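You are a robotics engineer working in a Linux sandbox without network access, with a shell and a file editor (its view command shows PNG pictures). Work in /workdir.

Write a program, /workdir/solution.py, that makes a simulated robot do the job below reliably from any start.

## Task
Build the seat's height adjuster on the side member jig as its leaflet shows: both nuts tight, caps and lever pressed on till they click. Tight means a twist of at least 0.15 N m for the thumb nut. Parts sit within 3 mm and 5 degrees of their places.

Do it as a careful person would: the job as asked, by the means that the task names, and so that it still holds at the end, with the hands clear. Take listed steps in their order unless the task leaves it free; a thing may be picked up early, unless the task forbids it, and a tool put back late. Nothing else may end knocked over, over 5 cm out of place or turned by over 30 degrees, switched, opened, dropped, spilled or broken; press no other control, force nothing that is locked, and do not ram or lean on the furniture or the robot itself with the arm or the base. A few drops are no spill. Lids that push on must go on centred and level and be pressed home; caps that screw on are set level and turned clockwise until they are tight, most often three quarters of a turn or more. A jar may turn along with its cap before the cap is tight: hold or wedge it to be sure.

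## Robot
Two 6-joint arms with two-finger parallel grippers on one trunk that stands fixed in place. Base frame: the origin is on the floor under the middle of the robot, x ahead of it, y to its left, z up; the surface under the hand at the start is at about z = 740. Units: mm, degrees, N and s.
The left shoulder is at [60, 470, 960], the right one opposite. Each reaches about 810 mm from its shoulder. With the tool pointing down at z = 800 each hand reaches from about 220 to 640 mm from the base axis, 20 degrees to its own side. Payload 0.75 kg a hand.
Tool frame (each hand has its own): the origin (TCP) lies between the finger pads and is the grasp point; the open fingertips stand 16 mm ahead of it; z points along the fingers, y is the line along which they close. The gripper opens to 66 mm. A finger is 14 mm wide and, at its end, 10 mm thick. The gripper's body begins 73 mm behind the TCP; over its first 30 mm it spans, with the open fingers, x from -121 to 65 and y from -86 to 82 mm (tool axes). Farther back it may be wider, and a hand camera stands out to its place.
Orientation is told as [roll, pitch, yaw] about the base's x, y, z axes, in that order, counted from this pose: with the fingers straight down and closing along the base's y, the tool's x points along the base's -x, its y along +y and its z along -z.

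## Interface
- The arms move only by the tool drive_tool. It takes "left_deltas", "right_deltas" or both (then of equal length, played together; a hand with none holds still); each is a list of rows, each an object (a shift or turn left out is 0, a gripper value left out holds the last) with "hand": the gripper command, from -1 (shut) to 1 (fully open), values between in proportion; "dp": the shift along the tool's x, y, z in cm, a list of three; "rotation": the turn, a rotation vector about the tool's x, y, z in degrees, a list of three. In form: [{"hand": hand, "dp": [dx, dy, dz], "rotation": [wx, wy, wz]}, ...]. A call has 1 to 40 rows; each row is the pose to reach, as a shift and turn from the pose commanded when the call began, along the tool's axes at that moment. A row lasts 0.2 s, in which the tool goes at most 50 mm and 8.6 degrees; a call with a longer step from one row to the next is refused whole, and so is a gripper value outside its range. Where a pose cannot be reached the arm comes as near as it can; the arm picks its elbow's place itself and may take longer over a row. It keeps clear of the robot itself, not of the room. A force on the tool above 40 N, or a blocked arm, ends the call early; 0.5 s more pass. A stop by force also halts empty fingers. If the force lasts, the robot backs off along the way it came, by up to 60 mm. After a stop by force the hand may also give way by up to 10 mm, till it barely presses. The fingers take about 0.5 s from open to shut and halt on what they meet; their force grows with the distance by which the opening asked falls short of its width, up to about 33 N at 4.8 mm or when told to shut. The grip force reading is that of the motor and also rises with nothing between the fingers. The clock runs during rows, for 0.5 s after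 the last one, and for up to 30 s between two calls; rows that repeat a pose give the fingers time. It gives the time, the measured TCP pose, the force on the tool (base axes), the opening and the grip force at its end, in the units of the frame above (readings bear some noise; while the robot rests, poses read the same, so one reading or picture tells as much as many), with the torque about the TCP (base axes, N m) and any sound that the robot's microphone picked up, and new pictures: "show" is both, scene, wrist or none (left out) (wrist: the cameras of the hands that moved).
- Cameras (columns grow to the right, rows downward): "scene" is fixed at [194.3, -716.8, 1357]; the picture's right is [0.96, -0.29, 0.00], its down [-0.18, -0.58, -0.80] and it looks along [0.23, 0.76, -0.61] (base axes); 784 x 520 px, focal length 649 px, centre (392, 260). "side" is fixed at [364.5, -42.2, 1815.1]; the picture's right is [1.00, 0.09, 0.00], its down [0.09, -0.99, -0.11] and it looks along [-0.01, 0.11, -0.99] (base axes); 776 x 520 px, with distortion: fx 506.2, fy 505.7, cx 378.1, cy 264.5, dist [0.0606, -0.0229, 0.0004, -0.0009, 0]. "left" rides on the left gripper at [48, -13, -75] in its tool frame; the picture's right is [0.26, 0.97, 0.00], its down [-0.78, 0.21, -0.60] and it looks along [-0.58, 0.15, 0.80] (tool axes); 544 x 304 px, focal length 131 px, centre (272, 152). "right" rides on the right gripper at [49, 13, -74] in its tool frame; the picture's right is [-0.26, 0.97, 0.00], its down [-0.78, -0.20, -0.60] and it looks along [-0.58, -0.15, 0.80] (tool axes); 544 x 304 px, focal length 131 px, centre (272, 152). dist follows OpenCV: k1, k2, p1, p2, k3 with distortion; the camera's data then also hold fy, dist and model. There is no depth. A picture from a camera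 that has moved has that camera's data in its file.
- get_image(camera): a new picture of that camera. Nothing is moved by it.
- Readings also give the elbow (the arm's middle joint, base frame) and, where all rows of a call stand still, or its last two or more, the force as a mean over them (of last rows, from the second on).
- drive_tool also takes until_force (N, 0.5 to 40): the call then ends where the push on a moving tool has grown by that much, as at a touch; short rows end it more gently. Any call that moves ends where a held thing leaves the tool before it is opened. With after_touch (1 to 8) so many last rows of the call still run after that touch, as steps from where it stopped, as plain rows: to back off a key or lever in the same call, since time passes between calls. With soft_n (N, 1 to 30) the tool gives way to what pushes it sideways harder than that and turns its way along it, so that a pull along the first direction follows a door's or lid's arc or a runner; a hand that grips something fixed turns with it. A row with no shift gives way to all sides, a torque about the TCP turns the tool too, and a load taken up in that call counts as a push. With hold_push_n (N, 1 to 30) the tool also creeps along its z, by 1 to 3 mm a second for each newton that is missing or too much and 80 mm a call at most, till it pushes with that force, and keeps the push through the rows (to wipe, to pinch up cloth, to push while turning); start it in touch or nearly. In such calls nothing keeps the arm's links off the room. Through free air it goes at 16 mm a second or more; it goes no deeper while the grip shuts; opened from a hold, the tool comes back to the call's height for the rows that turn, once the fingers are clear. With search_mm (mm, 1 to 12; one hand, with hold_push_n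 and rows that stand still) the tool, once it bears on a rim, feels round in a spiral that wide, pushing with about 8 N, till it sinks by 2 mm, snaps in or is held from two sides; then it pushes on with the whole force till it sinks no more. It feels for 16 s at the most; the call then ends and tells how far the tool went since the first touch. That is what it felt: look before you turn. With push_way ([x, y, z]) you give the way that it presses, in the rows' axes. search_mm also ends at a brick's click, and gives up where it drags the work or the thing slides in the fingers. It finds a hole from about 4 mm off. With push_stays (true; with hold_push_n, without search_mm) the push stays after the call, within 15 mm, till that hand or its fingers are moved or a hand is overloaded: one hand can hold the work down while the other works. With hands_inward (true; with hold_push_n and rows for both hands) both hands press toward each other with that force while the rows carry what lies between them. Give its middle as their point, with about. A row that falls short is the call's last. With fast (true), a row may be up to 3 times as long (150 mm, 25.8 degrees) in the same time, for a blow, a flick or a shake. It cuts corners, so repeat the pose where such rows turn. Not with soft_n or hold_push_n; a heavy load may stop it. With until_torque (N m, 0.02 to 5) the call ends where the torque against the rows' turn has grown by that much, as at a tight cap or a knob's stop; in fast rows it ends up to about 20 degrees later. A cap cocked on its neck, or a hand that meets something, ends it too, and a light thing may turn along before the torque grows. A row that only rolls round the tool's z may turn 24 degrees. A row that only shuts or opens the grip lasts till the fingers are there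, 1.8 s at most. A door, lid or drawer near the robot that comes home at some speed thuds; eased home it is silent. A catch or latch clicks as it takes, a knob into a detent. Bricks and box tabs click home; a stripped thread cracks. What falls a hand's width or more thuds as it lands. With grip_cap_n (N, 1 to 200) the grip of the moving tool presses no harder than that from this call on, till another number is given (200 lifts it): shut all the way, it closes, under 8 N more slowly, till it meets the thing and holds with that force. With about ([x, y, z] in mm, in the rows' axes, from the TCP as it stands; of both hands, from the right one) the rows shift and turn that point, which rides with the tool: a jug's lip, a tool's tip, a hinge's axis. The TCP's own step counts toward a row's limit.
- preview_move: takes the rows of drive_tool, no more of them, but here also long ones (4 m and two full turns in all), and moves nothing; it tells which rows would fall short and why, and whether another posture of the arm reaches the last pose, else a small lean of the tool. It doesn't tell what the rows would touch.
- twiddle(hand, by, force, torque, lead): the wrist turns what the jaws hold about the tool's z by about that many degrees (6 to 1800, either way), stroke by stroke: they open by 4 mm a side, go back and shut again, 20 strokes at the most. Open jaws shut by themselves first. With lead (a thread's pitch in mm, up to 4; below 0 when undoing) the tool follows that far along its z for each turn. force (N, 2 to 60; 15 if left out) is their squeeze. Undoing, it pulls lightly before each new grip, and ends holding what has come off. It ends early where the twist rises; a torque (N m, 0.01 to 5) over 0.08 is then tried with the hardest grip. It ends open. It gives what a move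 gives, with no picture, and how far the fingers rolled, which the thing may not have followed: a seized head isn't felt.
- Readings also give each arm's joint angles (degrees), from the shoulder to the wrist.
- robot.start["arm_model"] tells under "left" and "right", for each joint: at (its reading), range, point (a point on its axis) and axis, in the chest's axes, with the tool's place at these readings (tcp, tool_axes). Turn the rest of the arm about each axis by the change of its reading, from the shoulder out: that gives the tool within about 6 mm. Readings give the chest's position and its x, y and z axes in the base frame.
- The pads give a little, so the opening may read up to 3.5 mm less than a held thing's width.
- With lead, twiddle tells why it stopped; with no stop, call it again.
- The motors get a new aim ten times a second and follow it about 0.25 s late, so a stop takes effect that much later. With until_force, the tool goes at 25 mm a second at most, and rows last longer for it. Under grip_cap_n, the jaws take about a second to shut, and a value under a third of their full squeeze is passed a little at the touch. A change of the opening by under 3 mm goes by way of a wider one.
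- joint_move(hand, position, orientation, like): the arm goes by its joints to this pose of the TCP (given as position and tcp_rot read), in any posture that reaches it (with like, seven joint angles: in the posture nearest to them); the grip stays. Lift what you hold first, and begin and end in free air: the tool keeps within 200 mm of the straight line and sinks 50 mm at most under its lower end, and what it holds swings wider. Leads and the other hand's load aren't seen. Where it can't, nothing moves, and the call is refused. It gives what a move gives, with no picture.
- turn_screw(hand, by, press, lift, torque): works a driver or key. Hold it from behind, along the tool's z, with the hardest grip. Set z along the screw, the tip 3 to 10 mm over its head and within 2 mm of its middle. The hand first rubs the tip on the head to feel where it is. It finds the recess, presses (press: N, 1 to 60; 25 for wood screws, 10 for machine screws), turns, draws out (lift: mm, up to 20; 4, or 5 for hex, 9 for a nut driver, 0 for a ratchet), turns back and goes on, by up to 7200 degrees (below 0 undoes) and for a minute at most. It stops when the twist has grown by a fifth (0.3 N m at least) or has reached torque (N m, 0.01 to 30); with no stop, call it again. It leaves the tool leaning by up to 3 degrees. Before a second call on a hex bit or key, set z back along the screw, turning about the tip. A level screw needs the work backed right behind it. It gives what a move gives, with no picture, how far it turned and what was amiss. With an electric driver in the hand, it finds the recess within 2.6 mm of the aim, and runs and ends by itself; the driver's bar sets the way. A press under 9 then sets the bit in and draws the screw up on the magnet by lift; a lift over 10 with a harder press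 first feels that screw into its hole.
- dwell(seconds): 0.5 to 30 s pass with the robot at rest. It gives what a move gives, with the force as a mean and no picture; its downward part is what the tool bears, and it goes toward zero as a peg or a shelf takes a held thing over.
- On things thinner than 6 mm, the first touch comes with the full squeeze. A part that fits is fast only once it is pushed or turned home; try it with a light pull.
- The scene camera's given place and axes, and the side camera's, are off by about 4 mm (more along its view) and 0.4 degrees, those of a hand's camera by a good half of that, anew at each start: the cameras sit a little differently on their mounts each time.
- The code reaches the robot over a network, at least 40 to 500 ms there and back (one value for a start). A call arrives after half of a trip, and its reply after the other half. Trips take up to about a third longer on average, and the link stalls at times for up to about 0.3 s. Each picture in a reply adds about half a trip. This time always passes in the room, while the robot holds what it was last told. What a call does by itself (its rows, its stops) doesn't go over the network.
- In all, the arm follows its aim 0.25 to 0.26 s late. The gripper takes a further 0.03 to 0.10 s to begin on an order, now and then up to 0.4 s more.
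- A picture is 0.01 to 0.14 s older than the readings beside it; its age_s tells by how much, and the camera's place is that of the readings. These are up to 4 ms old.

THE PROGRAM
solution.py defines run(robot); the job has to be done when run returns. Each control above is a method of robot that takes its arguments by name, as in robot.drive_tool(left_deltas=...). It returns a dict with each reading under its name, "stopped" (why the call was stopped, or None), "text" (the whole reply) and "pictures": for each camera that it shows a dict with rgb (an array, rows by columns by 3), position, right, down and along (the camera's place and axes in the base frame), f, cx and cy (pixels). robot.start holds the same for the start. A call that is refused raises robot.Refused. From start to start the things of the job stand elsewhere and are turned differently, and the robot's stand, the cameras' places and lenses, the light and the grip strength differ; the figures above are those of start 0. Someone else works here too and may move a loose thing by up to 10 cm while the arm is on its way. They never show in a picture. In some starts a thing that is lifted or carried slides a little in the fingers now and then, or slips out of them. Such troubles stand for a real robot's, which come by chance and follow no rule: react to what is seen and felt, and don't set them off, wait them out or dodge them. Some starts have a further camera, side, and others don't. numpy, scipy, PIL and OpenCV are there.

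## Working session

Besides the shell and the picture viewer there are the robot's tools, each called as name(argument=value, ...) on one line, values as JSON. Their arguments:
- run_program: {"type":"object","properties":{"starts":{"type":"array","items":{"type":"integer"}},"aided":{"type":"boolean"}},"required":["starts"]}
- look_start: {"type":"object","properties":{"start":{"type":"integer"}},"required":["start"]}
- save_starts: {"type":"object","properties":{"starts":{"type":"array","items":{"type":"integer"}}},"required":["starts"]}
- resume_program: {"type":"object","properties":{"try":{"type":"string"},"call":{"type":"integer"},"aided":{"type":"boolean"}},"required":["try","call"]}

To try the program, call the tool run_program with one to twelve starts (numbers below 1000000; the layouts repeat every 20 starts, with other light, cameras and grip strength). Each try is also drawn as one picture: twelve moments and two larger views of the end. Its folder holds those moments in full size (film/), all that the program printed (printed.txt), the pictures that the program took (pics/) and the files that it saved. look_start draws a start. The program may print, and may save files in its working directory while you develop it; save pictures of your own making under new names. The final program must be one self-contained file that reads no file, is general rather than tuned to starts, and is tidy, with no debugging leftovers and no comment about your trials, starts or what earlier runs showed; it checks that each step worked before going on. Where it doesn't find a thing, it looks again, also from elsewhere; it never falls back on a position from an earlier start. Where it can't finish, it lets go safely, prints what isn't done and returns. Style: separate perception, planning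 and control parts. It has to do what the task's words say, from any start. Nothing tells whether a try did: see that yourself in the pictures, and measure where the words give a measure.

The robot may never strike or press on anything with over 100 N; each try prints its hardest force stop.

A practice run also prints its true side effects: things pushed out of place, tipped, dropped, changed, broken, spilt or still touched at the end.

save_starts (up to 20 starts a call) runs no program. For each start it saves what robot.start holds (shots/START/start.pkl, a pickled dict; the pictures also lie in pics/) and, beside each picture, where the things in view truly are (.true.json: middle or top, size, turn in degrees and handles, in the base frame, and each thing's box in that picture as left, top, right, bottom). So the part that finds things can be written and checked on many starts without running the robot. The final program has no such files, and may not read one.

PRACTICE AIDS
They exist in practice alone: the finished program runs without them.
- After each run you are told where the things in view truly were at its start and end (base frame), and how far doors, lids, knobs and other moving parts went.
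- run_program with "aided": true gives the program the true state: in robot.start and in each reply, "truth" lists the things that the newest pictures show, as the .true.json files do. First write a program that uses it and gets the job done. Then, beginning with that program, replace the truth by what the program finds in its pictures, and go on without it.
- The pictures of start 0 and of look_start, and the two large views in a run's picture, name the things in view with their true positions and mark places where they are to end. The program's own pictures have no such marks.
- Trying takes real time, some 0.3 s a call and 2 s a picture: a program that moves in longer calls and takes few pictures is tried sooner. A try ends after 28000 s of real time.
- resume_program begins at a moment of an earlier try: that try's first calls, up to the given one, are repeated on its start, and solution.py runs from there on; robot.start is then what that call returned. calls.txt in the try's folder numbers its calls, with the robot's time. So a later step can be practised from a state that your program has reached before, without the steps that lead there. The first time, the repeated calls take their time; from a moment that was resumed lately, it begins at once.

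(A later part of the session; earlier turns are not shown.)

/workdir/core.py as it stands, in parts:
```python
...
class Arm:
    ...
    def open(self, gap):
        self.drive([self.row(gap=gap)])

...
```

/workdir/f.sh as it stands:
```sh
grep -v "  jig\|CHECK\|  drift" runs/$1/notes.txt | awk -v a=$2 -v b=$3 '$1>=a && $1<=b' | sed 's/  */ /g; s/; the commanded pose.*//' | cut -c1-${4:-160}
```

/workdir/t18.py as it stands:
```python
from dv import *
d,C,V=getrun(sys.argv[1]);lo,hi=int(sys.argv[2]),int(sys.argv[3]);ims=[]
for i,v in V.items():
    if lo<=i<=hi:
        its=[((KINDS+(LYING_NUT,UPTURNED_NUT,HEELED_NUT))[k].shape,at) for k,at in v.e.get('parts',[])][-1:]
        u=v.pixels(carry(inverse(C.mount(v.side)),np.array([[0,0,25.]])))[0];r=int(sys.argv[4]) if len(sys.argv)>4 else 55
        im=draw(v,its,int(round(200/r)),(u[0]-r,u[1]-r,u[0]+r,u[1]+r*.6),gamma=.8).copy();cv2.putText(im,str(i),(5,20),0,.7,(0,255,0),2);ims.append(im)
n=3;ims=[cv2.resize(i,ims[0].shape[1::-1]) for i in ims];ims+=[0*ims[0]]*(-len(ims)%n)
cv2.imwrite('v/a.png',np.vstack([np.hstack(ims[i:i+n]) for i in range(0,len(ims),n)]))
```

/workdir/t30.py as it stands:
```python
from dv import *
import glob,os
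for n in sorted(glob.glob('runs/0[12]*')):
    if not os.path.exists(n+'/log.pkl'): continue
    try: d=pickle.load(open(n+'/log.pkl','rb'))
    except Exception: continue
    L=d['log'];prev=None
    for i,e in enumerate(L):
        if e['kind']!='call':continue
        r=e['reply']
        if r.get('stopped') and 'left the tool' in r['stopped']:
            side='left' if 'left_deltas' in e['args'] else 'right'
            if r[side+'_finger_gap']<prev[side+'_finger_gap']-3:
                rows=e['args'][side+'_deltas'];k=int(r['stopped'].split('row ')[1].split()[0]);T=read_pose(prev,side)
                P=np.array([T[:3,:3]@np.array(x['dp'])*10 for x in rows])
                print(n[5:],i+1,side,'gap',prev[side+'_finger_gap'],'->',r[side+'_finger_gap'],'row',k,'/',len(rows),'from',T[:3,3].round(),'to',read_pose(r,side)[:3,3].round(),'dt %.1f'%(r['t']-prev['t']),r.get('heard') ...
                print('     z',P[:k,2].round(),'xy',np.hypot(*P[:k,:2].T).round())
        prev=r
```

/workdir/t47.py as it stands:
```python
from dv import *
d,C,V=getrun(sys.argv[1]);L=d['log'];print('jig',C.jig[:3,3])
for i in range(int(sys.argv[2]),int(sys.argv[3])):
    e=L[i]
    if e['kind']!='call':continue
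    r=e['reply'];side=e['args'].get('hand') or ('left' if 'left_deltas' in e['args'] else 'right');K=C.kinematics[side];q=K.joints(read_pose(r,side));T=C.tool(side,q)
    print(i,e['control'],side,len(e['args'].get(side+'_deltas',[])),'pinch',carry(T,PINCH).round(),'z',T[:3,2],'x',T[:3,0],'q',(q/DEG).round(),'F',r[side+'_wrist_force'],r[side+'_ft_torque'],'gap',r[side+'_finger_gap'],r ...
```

```bash
cd /workdir; python3 t18.py 034_start403 129 216 110; cat t10.py
```

```text
from dv import *
import time
from lay import truth
J=pickle.load(open('jigs.pkl','rb'))
KN={k.name:k for k in KINDS}
def mypose(t):
    F=level_pose(*t['centre'][:2],t['foot_top_z'][0],t['yaw']*DEG)
    return F@{'toothed link':level_pose(9.5,17,0),'ratchet unit':level_pose(0,0,0,np.pi/2),'height lever':level_pose(54.5,0,0,np.pi)}.get(t['name'],np.eye(4)) if KN[t['name']].period else level_pose(*F[:3,3])
def link(a,b,z): return level_pose(*(np.add(a,b)/2),z,np.arctan2(b[1]-a[1],b[0]-a[0]))
SEATS=[(BUSH,level_pose(*p,26),20) for p in(REAR_PIN,FRONT_PIN)]+[(TOOTHED_LINK,link(REAR_PIN,REAR_RAIL_PIN,28.3),18),(FRONT_LINK,link(FRONT_PIN,FRONT_RAIL_PIN,28.3),18)]+[(CAP,level_pose(*p,36),10) for p in(REAR_PIN,FRONT_PIN,REAR_RAIL_PIN,FRONT_RAIL_PIN)]+[(RATCHET,level_pose(30,-18,26),40)]+[(NUT,level_pose(*p,55),11) for p in STUDS]+[(LEVER,level_pose(30,-18,55,np.pi/2),12),(HUB_CAP,level_pose(30,-18,66),5)]
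def tl(T): return int(round(np.degrees(np.arccos(-T[2,2]))))
if __name__=='__main__':
  for s in map(int,sys.argv[1:]) if sys.argv[1:] else range(20):
    st=shot(s);K={h:Kinematics(st,h) for h in SIDES};C=Calibration(st,K);C.values[-4:-2]=J[s][:2];S=Scene(C);t0=time.time()
    for t in truth(s):
        if t['name'] in KN: S.loose.append(Part(KN[t['name']],mypose(t)))
    x,y=np.moveaxis(S.places,2,0);S.table=(x>232)&(y<J[s][1]+450)&~((x>J[s][0]+285)&(abs(y-J[s][1]-60)<230))
    for p in S.loose:
        if p.kind.stored:S.table&=~(abs(S.local(p.pose)-(0,-8))<(90,45)).all(2)
    out=[];q5=180
    for k,seat,rise in SEATS:
        goal=C.jig@seat;cands=[p for p in S.loose if p.kind is k]
        if not cands: out.append('?');continue
        p=min(cands,key=lambda p:np.linalg.norm(p.middle-goal[:3,3]));o=''
        for n in range(3):
            leg=Planner(S,p).first_leg(goal,rise+5)
            if not np.isfinite(leg.cost): o+='FAIL';S.vacate(p);break
            a=p.pose@leg.picking;dest=(goal if leg.rest is None else leg.rest)@leg.spin;b=dest@leg.placing;k_=K[leg.side]
            q=np.array(sweep(k_,*[k_.joints(within_reach(k_,raised(T,TRAVEL_Z-z))) for T,z in((a,p.pose[2,3]),(b,dest[2,3]))],30))/DEG;q5=min(q5,q[:,4].min())
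            if abs(np.diff(q,axis=0)).max(initial=0)>12:o+='JUMP';print(q)
            o+=f'{leg.side[0]}{tl(a)}'+(f'/{tl(b)}' if tl(a)!=tl(b) else'')+('' if leg.rest is None else 'm' if dest[2,3]>750 else 't');S.vacate(p);p.pose=dest
            if leg.rest is None:break
            S.loose.append(p)
        p.pose=goal;S.mounted.append(p);out.append(k.name[:2]+':'+o)
    print(s,int(J[s][1]),*out,'q5 %d %.0fs'%(q5,time.time()-t0),flush=True)
```

View /workdir/v/a.png

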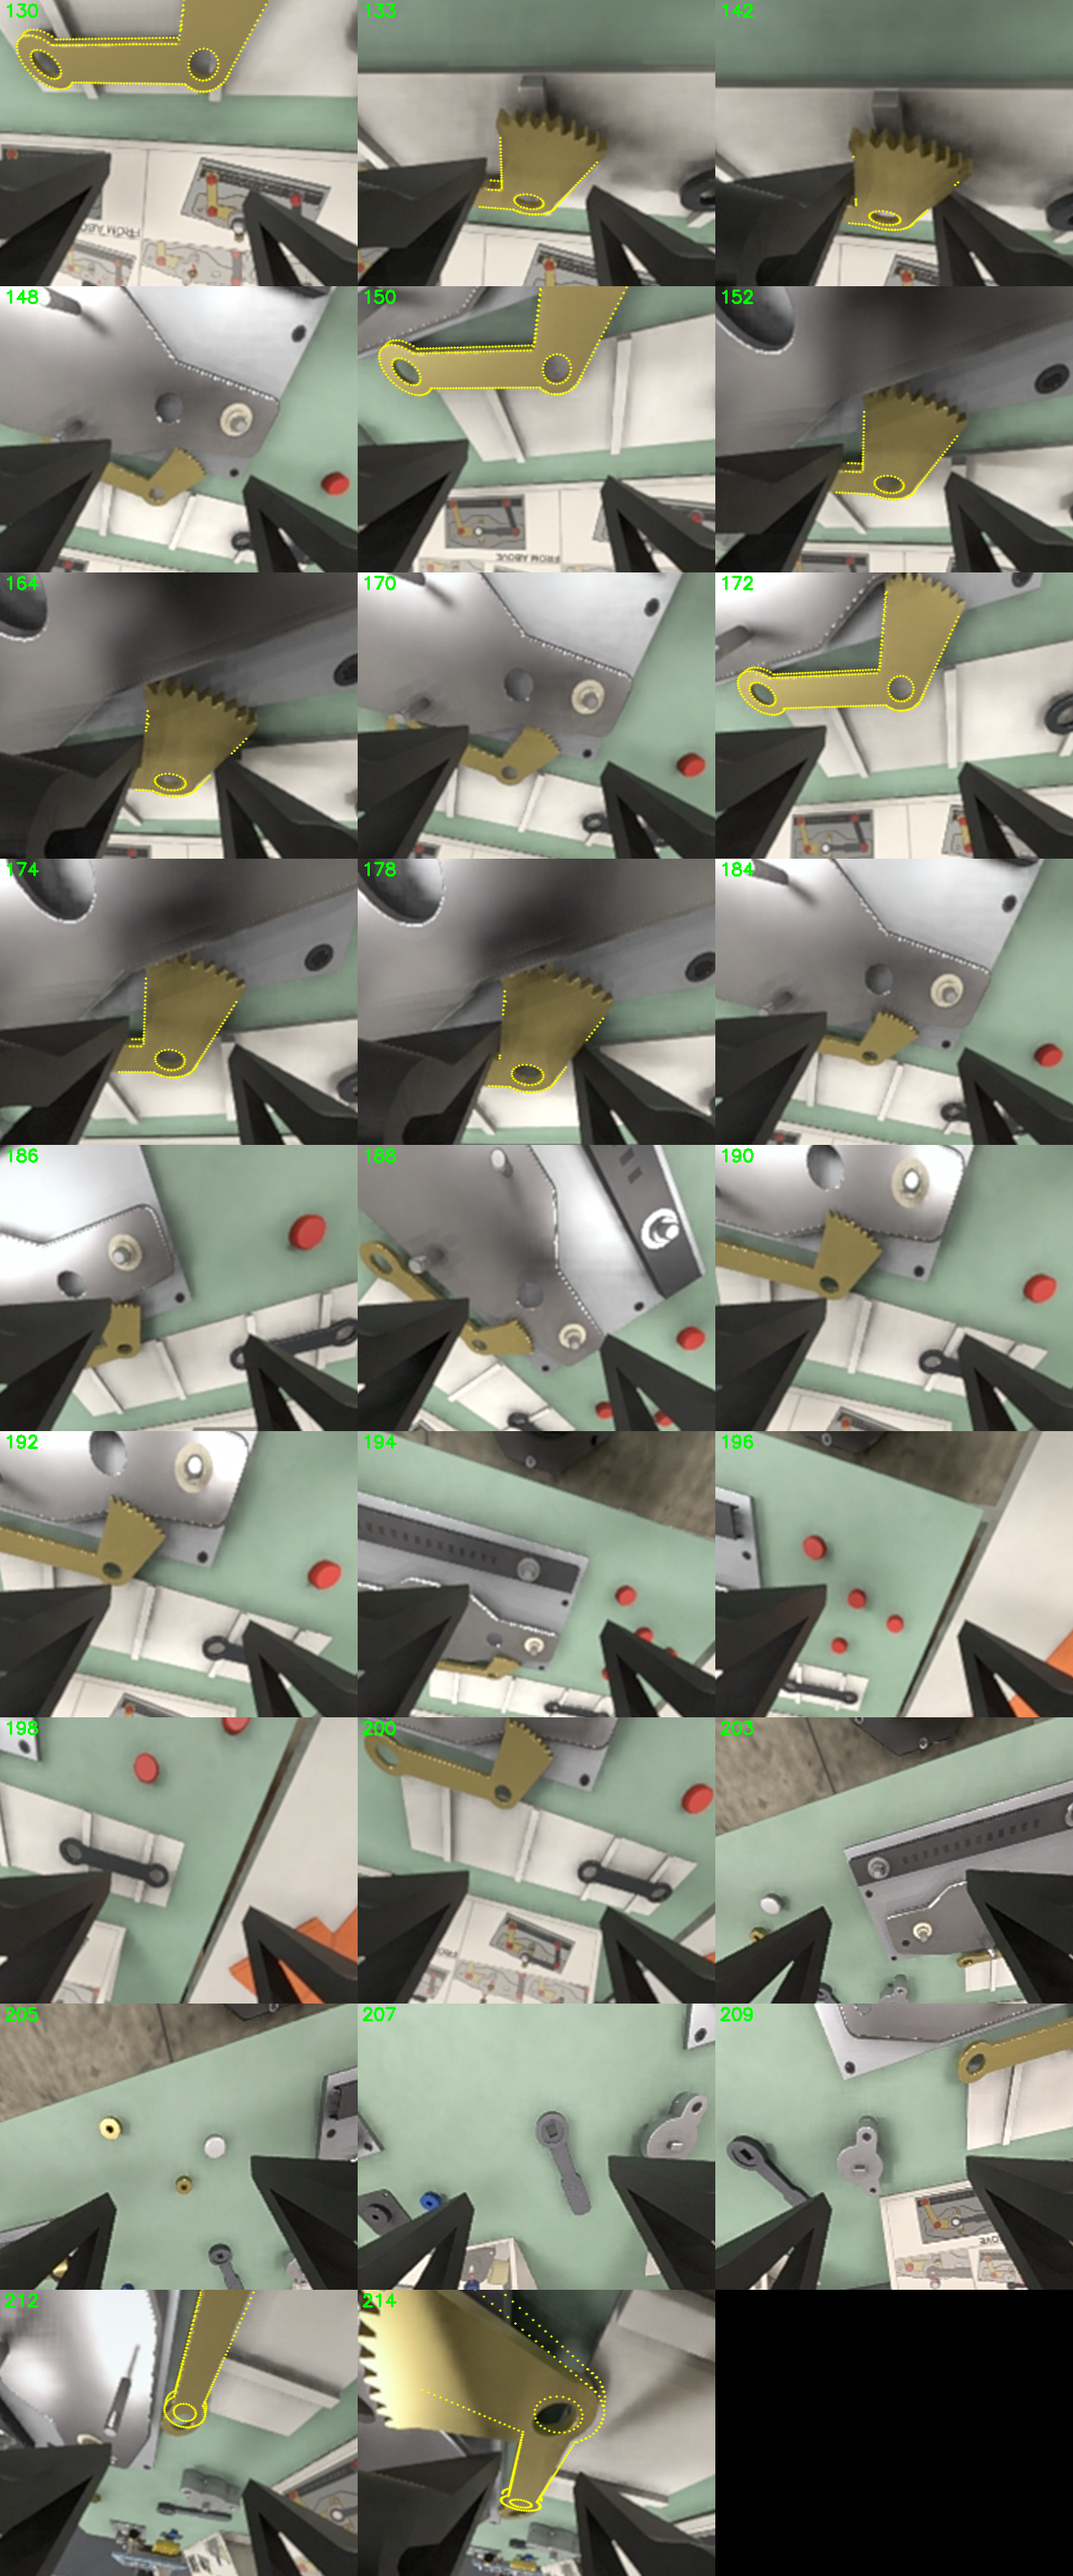

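```bash
cd /workdir; sh f.sh 034_start403 129 182; python3 t47.py 034_start403 134 146 | cut -c1-250;  python3 t47.py 034_start403 160 167 | cut -c1-250
```

```text
129 SEATED bush on the front pivot False 0.85 [0.11 0.67 0.45] 0.46 247.1
129 toothed link left cost 10.02 tilt 30.0 True [579.42 20.19 751.97] w 35.5 False
131 track 130 toothed link True 0.92 0.68 [ 0.12 0.39 -0.19] [ 0.01 -0.1 -0.25] z 11.79 gap 65.8
134 track 133 toothed link True 0.88 0.28 [ 0.28 0.22 -0.56] [ 0.01 -0.09 -0.1 ] z 11.23 gap 50.5
136 approach 0 [-0.99 1.84 -1.51] 2.09
138 approach 1 [ 1.12 -1.61 1.49] 1.97
140 approach 2 [ 0.88 -0.57 0.81] 1.05
143 track 142 toothed link True 0.84 0.18 [0.61 0.25 0.1 ] [ 0.95 -0.13 -0.17] z 11.33 gap 36.6
143 route [582. 67. 28.] [522. 23. 76.] [464. -5. 76.]
144 TROUBLE the left arm was stopped: stopped in row 11 (left hand): the held thing left the tool
149 toothed link left cost 11.01 tilt 24.0 True [513.46 -6.25 751.84] w 35.5 False
151 track 150 toothed link True 0.87 0.71 [-0.05 -0.04 0.11] [ 0.05 -0.08 -0.03] z 12.31 gap 66.0
153 track 152 toothed link True 0.81 0.28 [ 0.4 0.23 -1. ] [ 0.03 -0.12 -0.06] z 11.31 gap 51.2
155 approach 0 [-0.4 0.12 -1.41] 0.42
157 approach 1 [ 0.49 -2. -1.11] 2.06
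159 approach 2 [ 0.37 1.6 -1.51] 1.64
161 approach 3 [ 0.04 0.51 -1.41] 0.51
163 approach 4 [-0.7 0.42 -1.31] 0.81
165 track 164 toothed link True 0.8 0.19 [ 1.83 -0.06 -0.19] [-0.48 -0.98 -3.06] z 11.13 gap 35.2
165 route [526. 40. 74.] [520. 34. 81.] [464. -5. 83.]
166 TROUBLE the left arm was stopped: stopped in row 6 (left hand): the held thing left the tool
171 toothed link left cost 13.21 tilt 15.0 True [510.52 -5.77 751.8 ] w 35.5 False
173 track 172 toothed link True 0.77 0.71 [-0.12 -0.09 0.21] [ 0.04 -0.07 -0.03] z 12.49 gap 66.0
175 track 174 toothed link True 0.77 0.28 [ 0.31 0.13 -1.3 ] [-0.01 -0.16 -0.06] z 11.19 gap 49.7
177 approach 0 [ 0.4 0.08 -0.5 ] 0.41
179 track 178 toothed link True 0.96 0.2 [ 1.07 0.18 -0.08] [ 0.06 -0.63 -1.48] z 11.11 gap 35.4
179 route [521. 39. 73.] [514. 34. 80.] [464. 10. 81.]
180 TROUBLE the left arm was stopped: stopped in row 7 (left hand): the held thing left the tool
jig [416.64 -39.14 740.07]
134 joint_move left 0 pinch [582.  67. 756.] z [ 0.47 -0.17 -0.87] x [-0.82  0.29 -0.5 ] q [-42.  69.  45.  18.  36. -36.] F [-10.6, 9.3, 4.5] [0.17, 0.16, 0.1] gap 50.5 None None
135 joint_move left 0 pinch [583.  64. 751.] z [ 0.47 -0.18 -0.86] x [-0.81  0.3  -0.51] q [-42.  70.  45.  18.  35. -35.] F [2.9, -2.0, 3.9] [0.14, 0.18, 0.06] gap 50.5 None None
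136 joint_move left 0 pinch [581.  67. 753.] z [ 0.46 -0.17 -0.87] x [-0.82  0.3  -0.49] q [-42.  69.  46.  18.  36. -35.] F [12.0, -10.9, -5.6] [-0.22, -0.13, -0.04] gap 50.5 None None
137 joint_move left 0 pinch [581.  67. 748.] z [ 0.47 -0.17 -0.87] x [-0.81  0.3  -0.5 ] q [-42.  69.  46.  18.  35. -36.] F [1.0, -1.8, 3.5] [0.12, 0.14, 0.09] gap 50.5 None None
138 joint_move left 0 pinch [582.  67. 753.] z [ 0.47 -0.17 -0.87] x [-0.82  0.3  -0.5 ] q [-42.  69.  45.  18.  36. -35.] F [0.1, -0.1, -5.4] [-0.14, -0.17, -0.03] gap 50.5 None None
139 joint_move left 0 pinch [582.  66. 749.] z [ 0.46 -0.18 -0.87] x [-0.81  0.3  -0.5 ] q [-42.  70.  46.  18.  35. -35.] F [0.6, -2.0, 3.4] [0.18, 0.12, 0.03] gap 50.5 None None
140 drive_tool left 1 pinch [581.  67. 748.] z [ 0.47 -0.17 -0.87] x [-0.82  0.3  -0.5 ] q [-42.  70.  46.  18.  35. -36.] F [-3.5, 4.1, 4.1] [-0.03, -0.13, -0.04] gap 36.6 None None
141 drive_tool left 1 pinch [581.  67. 748.] z [ 0.47 -0.17 -0.87] x [-0.82  0.3  -0.5 ] q [-42.  70.  46.  18.  35. -36.] F [-4.8, 3.9, 4.8] [-0.05, -0.14, -0.01] gap 36.6 None None
143 drive_tool left 20 pinch [526.  27. 814.] z [ 0.37 -0.32 -0.88] x [-0.66  0.57 -0.48] q [-45.  59.  54.   4.  36.  -8.] F [-7.9, 9.3, 1.1] [0.05, 0.09, 0.02] gap 0.0 stopped in row 11 (left hand): the held thing left the tool; None
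144 drive_tool left 1 pinch [527.  27. 814.] z [ 0.37 -0.31 -0.88] x [-0.66  0.58 -0.48] q [-45.  59.  53.   4.  36.  -8.] F [-7.0, 7.4, 2.3] [0.19, 0.17, 0.02] gap 8.2 None None
145 drive_tool left 5 pinch [527.  27. 829.] z [ 0.36 -0.31 -0.88] x [-0.66  0.58 -0.48] q [-45.  58.  52.   4.  39.  -8.] F [-0.2, -1.0, -5.6] [-0.12, -0.18, 0.02] gap 8.2 None None
jig [416.64 -39.14 740.07]
160 joint_move left 0 pinch [524.  39. 754.] z [ 0.35 -0.21 -0.91] x [-0.79  0.45 -0.41] q [-46.  66.  51.  11.  38. -25.] F [-10.7, 8.9, 7.4] [0.39, 0.2, 0.17] gap 50.9 None None
161 joint_move left 0 pinch [524.  39. 756.] z [ 0.35 -0.2  -0.91] x [-0.79  0.45 -0.41] q [-46.  66.  51.  11.  39. -25.] F [3.7, -4.1, -5.9] [-0.12, -0.2, -0.03] gap 50.9 None None
162 joint_move left 0 pinch [524.  39. 754.] z [ 0.36 -0.21 -0.91] x [-0.79  0.45 -0.41] q [-46.  66.  51.  11.  38. -25.] F [-3.0, 1.7, 8.6] [0.39, 0.09, 0.16] gap 51.0 None None
163 drive_tool left 1 pinch [526.  40. 754.] z [ 0.36 -0.21 -0.91] x [-0.79  0.45 -0.41] q [-46.  66.  51.  11.  38. -24.] F [-3.0, 2.7, 8.2] [-0.1, -0.16, 0.02] gap 35.2 None None
165 drive_tool left 18 pinch [525.  41. 812.] z [ 0.35 -0.21 -0.91] x [-0.79  0.45 -0.41] q [-45.  60.  50.   9.  45. -23.] F [-2.4, 2.4, 0.3] [0.02, 0.07, -0.02] gap 0.1 stopped in row 6 (left hand): the held thing left the tool;  None
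166 drive_tool left 1 pinch [526.  40. 812.] z [ 0.35 -0.21 -0.91] x [-0.79  0.45 -0.41] q [-45.  60.  50.   9.  44. -23.] F [5.6, -5.3, 1.3] [0.19, 0.12, 0.06] gap 10.0 None None
```

```bash
cd /workdir; for s in 400:103 401:87 407:92 408:92 411:80 413:90 416:80 419:102 406:121; do r=${s%:*}; a=${s#*:}; echo == $r; sh f.sh 034_start$r $a $((a+17)) | grep -v approach | tail -n +4 | head -5; done; grep CHECK runs/034_start403/notes.txt runs/034_start415/notes.txt runs/034_start406/notes.txt; python3 t47.py 034_start400 318 325 | cut -c1-250;  sh f.sh 034_start400 308 350; sh f.sh 034_start415 93 122
```

```text
== 400
107 track 106 toothed link True 0.89 0.28 [-0.03 0.14 -0.25] [-0. -0.04 -0.11] z 11.89 gap 50.5
111 track 110 toothed link True 0.96 0.19 [ 0.72 -0.31 -0.03] [-0.38 -0.4 -0.93] z 11.86 gap 35.4
111 route [523. 148. 25.] [470. 96. 66.] [453. 80. 80.] [408. 35. 79.]
113 track 112 toothed link True 0.94 0.19 [ 0.08 -0.11 0.1 ] [-0.01 -0.07 -0.07] z 43.71 gap 35.4
117 toothed link right cost 2.03 tilt 15.0 False [410.06 -12.43 766. ] w 22.0 False
== 401
91 track 90 toothed link True 0.89 0.3 [-0.51 0.08 -0.13] [-0.02 -0.09 -0.12] z 12.73 gap 50.8
99 track 98 toothed link True 0.94 0.2 [ 0.55 -0.06 -0.1 ] [ 0.38 -0.23 -0.62] z 12.63 gap 36.0
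99 route [616. 181. 26.] [566. 166. 38.] [522. 157. 76.] [466. 149. 76.]
101 track 100 toothed link True 1.0 0.2 [ 0.08 -0.18 -0.1 ] [ 0.07 0.26 -0.12] z 39.85 gap 35.5
== 407
96 track 95 toothed link True 0.88 0.28 [ 0.13 0.16 -0.41] [-0.01 -0.08 -0.1 ] z 10.98 gap 51.0
100 track 99 toothed link True 0.9 0.2 [ 0.62 0.12 -0.08] [-0.49 -0.5 -0.62] z 10.9 gap 35.6
100 route [598. 206. 26.] [556. 189. 47.] [524. 178. 76.] [465. 161. 76.]
102 track 101 toothed link True 0.92 0.19 [0.37 0.06 0.17] [ 0.23 -0.15 -0.34] z 40.91 gap 35.6
106 toothed link left cost 2.59 tilt 9.0 False [430.52 128.67 766. ] w 22.0 False
== 408
96 track 95 toothed link True 0.75 0.29 [-0.11 0.12 -0.28] [-0.02 -0.05 -0.06] z 11.87 gap 50.7
102 track 101 toothed link True 0.94 0.19 [ 0.8 0.1 -0.11] [ 0.28 -0.69 -0.83] z 11.76 gap 35.9
102 route [558. 172. 25.] [509. 120. 39.] [468. 77. 80.] [418. 26. 78.]
104 track 103 toothed link True 0.74 0.19 [-0.21 -0.22 -0.31] [-1.56 -1.43 0.82] z 41.83 gap 35.9
104 SLID? 0.94 0.74 0.95 [ 0.06 -1.06 -2.3 -4.26 1.14 -0.35]
== 411
84 track 83 toothed link True 0.88 0.31 [-0. 0.06 -0.57] [ 0.01 -0.07 -0.08] z 11.94 gap 50.9
88 track 87 toothed link True 0.95 0.19 [ 0.76 -0.13 -0.06] [-0.1 -0.45 -0.91] z 11.88 gap 35.7
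88 route [585. 207. 25.] [537. 180. 55.] [517. 170. 74.] [464. 147. 74.]
90 track 89 toothed link True 0.95 0.19 [ 0.17 -0.17 -0.01] [ 0.02 -0. -0.27] z 41.98 gap 35.7
94 toothed link left cost 2.56 tilt 9.0 False [430.28 113.53 766. ] w 22.0 False
== 413
95 track 94 toothed link True 0.81 0.29 [-0.21 0.18 -0.18] [-0.02 -0.05 -0.09] z 12.7 gap 50.9
101 track 100 toothed link True 0.96 0.18 [ 0.51 -0.04 -0.12] [-0.29 -0.34 -0.76] z 12.58 gap 35.2
101 route [544. 180. 25.] [500. 151. 49.] [471. 132. 75.] [407. 91. 75.]
103 track 102 toothed link True 0.9 0.19 [0.29 0.16 0.11] [ 0.51 -0.45 -0.4 ] z 40.97 gap 35.2
107 toothed link right cost 3.24 tilt 24.0 False [384.79 49.82 766. ] w 22.0 False
== 416
84 track 83 toothed link True 0.87 0.28 [ 0.03 0.26 -0.07] [-0. -0.07 -0.1 ] z 12.15 gap 50.2
88 track 87 toothed link True 0.91 0.2 [ 0.69 -0.05 -0.12] [-0.04 -0.63 -0.6 ] z 12.04 gap 35.6
88 route [587. 136. 26.] [548. 91. 66.] [539. 83. 76.] [486. 50. 76.]
90 track 89 toothed link True 0.89 0.2 [0.05 0.13 0.01] [ 0.28 -0.15 -0.08] z 41.51 gap 35.6
94 toothed link right cost 3.09 tilt 18.0 False [443.67 27.43 766. ] w 22.0 False
== 419
106 track 105 toothed link True 0.82 0.28 [-0.13 0.09 -0.2 ] [-0.02 -0.06 -0.07] z 12.3 gap 50.8
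112 track 111 toothed link True 1.0 0.18 [ 0.65 0.02 -0.02] [-0.41 -0.4 -0.92] z 12.28 gap 34.9
112 route [557. 45. 27.] [518. 26. 41.] [475. 10. 78.] [418. -7. 78.]
114 track 113 toothed link True 1.0 0.19 [0.15 0.01 0.07] [ 0.46 -0.04 -0.1 ] z 38.78 gap 34.9
118 toothed link right cost 0.61 tilt 6.0 False [383.59 -36.89 766. ] w 22.0 False
== 406
125 track 124 toothed link True 0.79 0.29 [-0.24 0.23 0.51] [ 0.02 -0.01 -0.11] z 12.52 gap 50.5
129 track 128 toothed link True 0.99 0.18 [ 0.69 0.21 -0.04] [-0.57 -0.56 -0.68] z 12.48 gap 35.7
129 route [554. 134. 26.] [513. 103. 44.] [476. 76. 76.] [467. 70. 81.] [417. 32. 79.]
130 TROUBLE the left arm was stopped: stopped in row 13 (left hand): the held thing left the tool
runs/034_start403/notes.txt:46 CHECKPOINT 0 call 51
runs/034_start403/notes.txt:98 CHECKPOINT 1 call 107
runs/034_start403/notes.txt:129 CHECKPOINT 2 call 142
runs/034_start415/notes.txt:40 CHECKPOINT 0 call 40
runs/034_start415/notes.txt:67 CHECKPOINT 1 call 67
runs/034_start415/notes.txt:93 CHECKPOINT 2 call 93
runs/034_start406/notes.txt:40 CHECKPOINT 0 call 40
runs/034_start406/notes.txt:65 CHECKPOINT 1 call 65
runs/034_start406/notes.txt:121 CHECKPOINT 2 call 136
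jig [364.83  62.29 739.96]
318 joint_move right 0 pinch [522. -82. 764.] z [ 0.4   0.08 -0.91] x [-0.9  -0.18 -0.4 ] q [ 43.  61.  59. -16.  42.  43.] F [9.7, 9.8, -5.4] [0.12, -0.19, 0.07] gap 66.2 None None
319 joint_move right 0 pinch [522. -83. 758.] z [ 0.4   0.08 -0.92] x [-0.9  -0.18 -0.4 ] q [ 43.  61.  59. -17.  41.  44.] F [0.7, -0.5, 3.9] [-0.18, 0.19, -0.1] gap 66.2 None None
320 drive_tool right 1 pinch [522. -83. 757.] z [ 0.4   0.08 -0.92] x [-0.9  -0.18 -0.4 ] q [ 43.  61.  59. -17.  41.  44.] F [0.0, 1.8, 6.1] [-0.25, 0.31, -0.1] gap 53.1 None None
322 drive_tool right 19 pinch [491. -51. 813.] z [ 0.39  0.09 -0.91] x [-0.9  -0.19 -0.4 ] q [ 48.  56.  57. -16.  49.  45.] F [3.7, 5.3, 0.9] [-0.05, 0.22, -0.09] gap 0.2 stopped in row 9 (right hand): the held thing left the tool; None
323 drive_tool right 1 pinch [491. -51. 812.] z [ 0.39  0.09 -0.92] x [-0.9  -0.18 -0.4 ] q [ 48.  56.  57. -16.  49.  46.] F [-4.8, -4.7, -0.6] [0.13, -0.17, 0.08] gap 9.9 None None
324 drive_tool right 5 pinch [490. -53. 831.] z [ 0.39  0.08 -0.92] x [-0.9  -0.2  -0.39] q [ 48.  54.  56. -15.  52.  44.] F [-0.7, -0.3, -5.1] [0.21, -0.18, 0.07] gap 9.9 None None
311 SEATED cap on the front rail pin False 0.83 [ 0.18 -0.07 0.8 ] 1.54 477.4
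311 ratchet unit right cost 4.85 tilt 24.0 False [520.85 -82.53 739.76] w 53.0 False
314 track 313 ratchet unit True 0.95 0.57 [-0.46 -0.12 -0.57] [-0. -0.02 -0.08] z -0.81 gap 66.2
316 track 315 ratchet unit True 0.93 0.82 [-0.14 0.44 -0.27] [0.07 0.03 0.01] z -1.08 gap 66.2
318 approach 0 [0.79 0.25 1.02] 0.83
320 approach 1 [0.58 1.01 0.92] 1.17
322 track 321 ratchet unit True 0.95 0.69 [-0.12 0.39 -0.19] [ 0.47 -0.1 0. ] z -1.27 gap 53.1
322 route [522. -83. 52.] [471. -30. 89.] [428. 13. 106.] [397. 45. 106.]
323 TROUBLE the right arm was stopped: stopped in row 9 (right hand): the held thing left the tool
332 SEATED ratchet unit True 0.36 [-1.26 0.46 17.04] [-1.28 -0.44 18.46] 1.61 510.4
334 SEATED ratchet unit True 0.39 [-0.7 1.14 17.61] [-0.74 -1.23 19.18] 2.75 512.7
336 ratchet unit right cost 4.87 tilt 24.0 False [515.9 -86.11 739.93] w 53.0 False
338 track 337 ratchet unit True 0.96 0.59 [ 0.85 0.06 -0.68] [-0. -0. -0.1] z -0.75 gap 65.9
340 track 339 ratchet unit True 0.95 0.82 [-0.21 0.3 -0.62] [ 0.06 -0.02 0.02] z -1.38 gap 65.9
342 approach 0 [0.95 0.18 0.35] 0.97
344 track 343 ratchet unit True 0.94 0.69 [-0.1 0.27 -0. ] [ 0.21 -0.05 -0.06] z -1.38 gap 53.2
344 route [518. -86. 52.] [468. -32. 91.] [421. 19. 107.] [397. 45. 107.]
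345 TROUBLE the right arm was stopped: stopped in row 10 (right hand): the held thing left the tool
350 SEATED ratchet unit True 0.29 [ 0.08 0.26 -0.88] [ 0.07 -0.82 -0.45] 0.98 540.6
93 SEATED bush on the front pivot False 0.9 [-0.53 -0.44 -0.11] 0.56 192.8
93 toothed link left cost 12.37 tilt 35.0 True [599.39 39.11 751.93] w 35.5 False
95 track 94 toothed link True 0.88 0.7 [ 0.11 1.49 -0.3 ] [-0.06 -0.12 -0.13] z 11.62 gap 65.9
97 track 96 toothed link True 0.93 0.4 [0.09 0.07 0.66] [-0.01 -0.01 -0.03] z 12.28 gap 50.0
99 approach 0 [ 0.54 -0.08 1.02] 0.55
101 approach 1 [ 2.21 -3. 3.76] 3.73
103 approach 2 [-1.33 1.48 -3.28] 1.99
105 approach 3 [ 0.1 0.9 -0.52] 0.91
107 track 106 toothed link True 0.94 0.17 [ 0.81 -0.02 -0.1 ] [-0.4 -0.49 -0.9 ] z 12.18 gap 35.4
107 route [607. 83. 28.] [547. 38. 63.] [528. 24. 80.] [494. 0. 83.] [467. -20. 82.]
108 TROUBLE the left arm was stopped: stopped in row 9 (left hand): the held thing left the tool
113 toothed link left cost 11.57 tilt 24.0 True [548.04 18.44 751.94] w 35.5 False
115 track 114 toothed link True 0.68 0.72 [-0.07 1.18 0.33] [ 0.02 -0.05 0.18] z 12.27 gap 66.1
117 track 116 toothed link True 0.71 0.29 [ 0.93 0.36 -1.38] [ 0.04 -0.13 0.03] z 10.9 gap 50.6
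119 approach 0 [ 0.06 0.55 -0.48] 0.56
121 track 120 toothed link True 0.67 0.18 [-0.43 -0.23 -0.14] [-0.82 -1.48 0.77] z 10.76 gap 35.1
121 route [550. 65. 42.] [515. 49. 79.] [470. 40. 79.]
122 TROUBLE the left arm was stopped: stopped in row 9 (left hand): the held thing left the tool
```

```bash
cd /workdir; cat > t50.py <<'E'
import glob,re,sys,numpy as np
for n in sorted(glob.glob(sys.argv[1])):
    L=open(n+'/notes.txt').read().split('\n');out=[];cur=None
    for i,l in enumerate(L):
        m=re.match(r'\d+ (.*?) (left|right) cost .* w (\S+)',l)
        if m: cur=m.group(1).split()[0][:3]+m.group(3).split('.')[0]
        if ' route ' in l:
            z=[float(x.split()[-1]) for x in re.findall(r'\[(.*?)\]',l)]
            nxt=[x for x in L[i+1:i+8] if 'drift' not in x and ' jig' not in x]
            if 'TROUBLE' in nxt[0]: out.append(cur+':OUT' if 'left the tool' in nxt[0] else cur+':T');continue
            t=[x for x in nxt if 'track' in x or 'SLID' in x][:2]
            if not t: continue
            s=t[1] if len(t)>1 and 'SLID' in t[1] else t[0]
            v=np.array(' '.join(re.findall(r'\[(.*?)\]',s)).split(),float)
            a,b=np.linalg.norm(v[:3]),np.linalg.norm(v[3:])
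            out.append(cur+(':%.0f/%.0f'%(a,b) if a>1 or b>3 else ''))
    print(n[5:],*out)
E
python3 t50.py 'runs/034*'
```

```text
034_start400 bus16 bus16 too35 too22 fro22 cap24 cap24 cap24 cap24 rat53:OUT rat53:OUT rat53 nut21 nut21 nut21 lev19 lev19:1/1 hub26:3/1
034_start401 bus16 bus16 too35 too22 fro22 cap24 cap24 cap24 cap24 rat8 nut21 nut21 nut21 lev19 lev19 hub26
034_start403 bus16:5/5 bus16 bus16 too35:OUT too35:OUT too35:OUT
034_start404 bus16 bus16 too22 fro22 fro22 cap24 cap24:2/7 cap24 cap24 cap24 rat53 nut21 nut21 lev19 hub26
034_start406 bus16 bus16 too35:OUT
034_start407 bus16 bus16 too35 too22 fro22 cap24 cap24 cap24 cap24 rat53:T rat53 rat53 rat53 nut21 nut21 nut21 lev37 lev19 hub26
034_start408 bus16 bus16:4/2 too35:3/4 too22 fro22 cap24 cap24 cap24 cap24 rat53 nut21 nut21 nut21 lev19 hub26
034_start411 bus16 bus16 too35 too35:8/7 too22 fro22 cap24 cap24 cap24 cap24 rat53:T rat53 rat53 nut21 nut21 nut21 lev19 lev19 hub26
034_start413 bus16 bus16:5/3 too35 too22 fro22 cap24 cap24 cap24 cap24 rat8 nut21:OUT nut21 nut21 nut21 lev19 lev19 hub26
034_start415 bus16 bus16 too35:OUT too35:OUT too35:OUT too35:OUT
034_start416 bus16:7/9 bus16:6/5 too35 too22:1/4 fro22 cap24 cap24 cap24 cap24 rat8 nut21 nut21 lev19 hub26
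034_start419 bus16 bus16 bus16 too35 too22 fro22 cap24 cap24 cap24 cap24 cap24 rat53 nut21 nut21 lev19 hub26
```

```bash
cd /workdir; sed -i "s#runs/0\[12\]\*#runs/0[123]*#" t30.py; python3 t30.py | cut -c1-200
```

```text
015_start0 28 left gap 20.1 -> 0.2 row 11 / 16 from [253. -36. 765.] to [323.  -4. 865.] dt 3.0 thud, thud
     z [ 43.  56.  75. 109. 128. 124. 124. 124. 105. 105. 105.] xy [  9.  11.  10.   9.   8.  18.  38.  67. 104. 140. 170.]
021_start16 98 left gap 7.4 -> 0.1 row 8 / 16 from [485.   2. 822.] to [473.   5. 820.] dt 2.8 None
     z [0. 0. 0. 0. 0. 0. 0. 0.] xy [0. 0. 0. 0. 0. 0. 0. 0.]
021_start16 103 left gap 7.2 -> 0.1 row 9 / 38 from [483.  12. 818.] to [489.  16. 818.] dt 3.4 None
     z [0. 0. 0. 0. 0. 0. 0. 0. 0.] xy [0. 0. 0. 0. 0. 0. 0. 0. 0.]
021_start16 142 right gap 17.2 -> 0.0 row 3 / 16 from [400.   7. 806.] to [394.  16. 806.] dt 1.6 None
     z [0. 0. 0.] xy [0. 0. 0.]
029_start315 171 left gap 35.9 -> 0.0 row 13 / 29 from [453. -41. 795.] to [511.  -7. 832.] dt 4.1 None
     z [22. 44. 56. 56. 53. 55. 58. 59. 62. 67. 69. 69. 69.] xy [ 6. 13. 13. 13.  8. 13. 25. 31. 39. 52. 60. 66. 78.]
031_start0 85 right gap 21.2 -> 0.0 row 7 / 7 from [ 327. -118.  762.] to [ 328. -120.  774.] dt 2.8 None
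     z [29. 44. 44. 26. 19. 12. 12.] xy [7. 9. 9. 4. 4. 3. 3.]
031_start305 178 right gap 20.6 -> 0.0 row 14 / 29 from [ 498. -264.  766.] to [445. -95. 793.] dt 4.8 None
     z [30. 44. 44. 26. 27. 28. 29. 30. 31. 32. 33. 34. 38. 42.] xy [  6.   9.   9.  13.  28.  51.  79. 109. 137. 159. 175. 186. 192. 198.]
034_start400 323 right gap 53.1 -> 0.2 row 9 / 19 from [520. -90. 774.] to [489. -57. 830.] dt 2.8 None
     z [ 34.  54.  63.  63.  68.  76.  87.  95. 100.] xy [ 6.  9.  8.  8. 15. 31. 52. 69. 78.]
034_start400 345 right gap 53.2 -> 0.0 row 10 / 19 from [516. -92. 774.] to [480. -52. 837.] dt 3.0 None
     z [ 34.  54.  64.  64.  68.  77.  89.  98. 102.  85.] xy [ 6.  9.  9.  9. 15. 31. 52. 69. 78. 89.]
034_start403 144 left gap 36.6 -> 0.0 row 11 / 20 from [574.  58. 768.] to [521.  22. 833.] dt 3.4 None
     z [37. 47. 47. 51. 57. 66. 76. 84. 90. 94. 94.] xy [ 6.  5.  5. 10. 17. 29. 44. 57. 66. 72. 77.]
034_start403 166 left gap 35.2 -> 0.1 row 6 / 18 from [521.  32. 773.] to [521.  34. 832.] dt 2.4 None
     z [41. 66. 86. 96. 96. 95.] xy [ 7. 10.  9.  9.  9.  7.]
034_start403 180 left gap 35.4 -> 0.1 row 7 / 18 from [519.  31. 771.] to [519.  31. 835.] dt 2.5 None
     z [39. 60. 80. 91. 91. 89. 93.] xy [7. 7. 6. 6. 6. 4. 7.]
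034_start406 130 left gap 35.7 -> 0.1 row 13 / 21 from [549. 140. 764.] to [476.  85. 830.] dt 4.2 None
     z [34. 42. 42. 41. 47. 52. 55. 60. 71. 81. 86. 89. 91.] xy [  7.   7.   7.  11.  28.  45.  54.  62.  77.  92.  99. 105. 111.]
034_start413 297 right gap 20.7 -> 0.6 row 8 / 23 from [ 444. -270.  762.] to [ 428. -233.  790.] dt 2.8 None
     z [29. 44. 44. 44. 45. 35. 31. 33.] xy [  7.   9.   9.  15.  29.  50.  78. 108.]
034_start413 545 right gap 29.8 -> 26.7 row 4 / 4 from [307.  46. 786.] to [307.  45. 814.] dt 1.5 None
     z [32. 46. 54. 54.] xy [7. 7. 7. 7.]
034_start415 108 left gap 35.4 -> 0.0 row 9 / 20 from [600.  97. 765.] to [548.  59. 815.] dt 3.2 None
     z [31. 39. 39. 43. 51. 60. 68. 72. 80.] xy [ 4.  4.  4. 11. 28. 51. 68. 78. 90.]
034_start415 122 left gap 35.1 -> 0.0 row 9 / 21 from [544.  74. 764.] to [528.  66. 821.] dt 3.1 None
     z [42. 62. 62. 60. 65. 71. 79. 86. 90.] xy [ 5.  8.  8.  5.  9. 15. 22. 29. 34.]
034_start415 176 left gap 36.9 -> 0.0 row 6 / 21 from [525.  72. 769.] to [525.  71. 821.] dt 2.5 None
     z [42. 65. 77. 77. 75. 79.] xy [9. 9. 8. 8. 5. 6.]
034_start415 190 left gap 35.7 -> 0.0 row 13 / 20 from [518.  95. 767.] to [490.  68. 836.] dt 4.0 None
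     z [42. 64. 76. 76. 77. 82. 89. 93. 93. 93. 93. 93. 93.] xy [ 9.  8.  8.  8.  8. 13. 19. 22. 26. 30. 37. 46. 55.]
```

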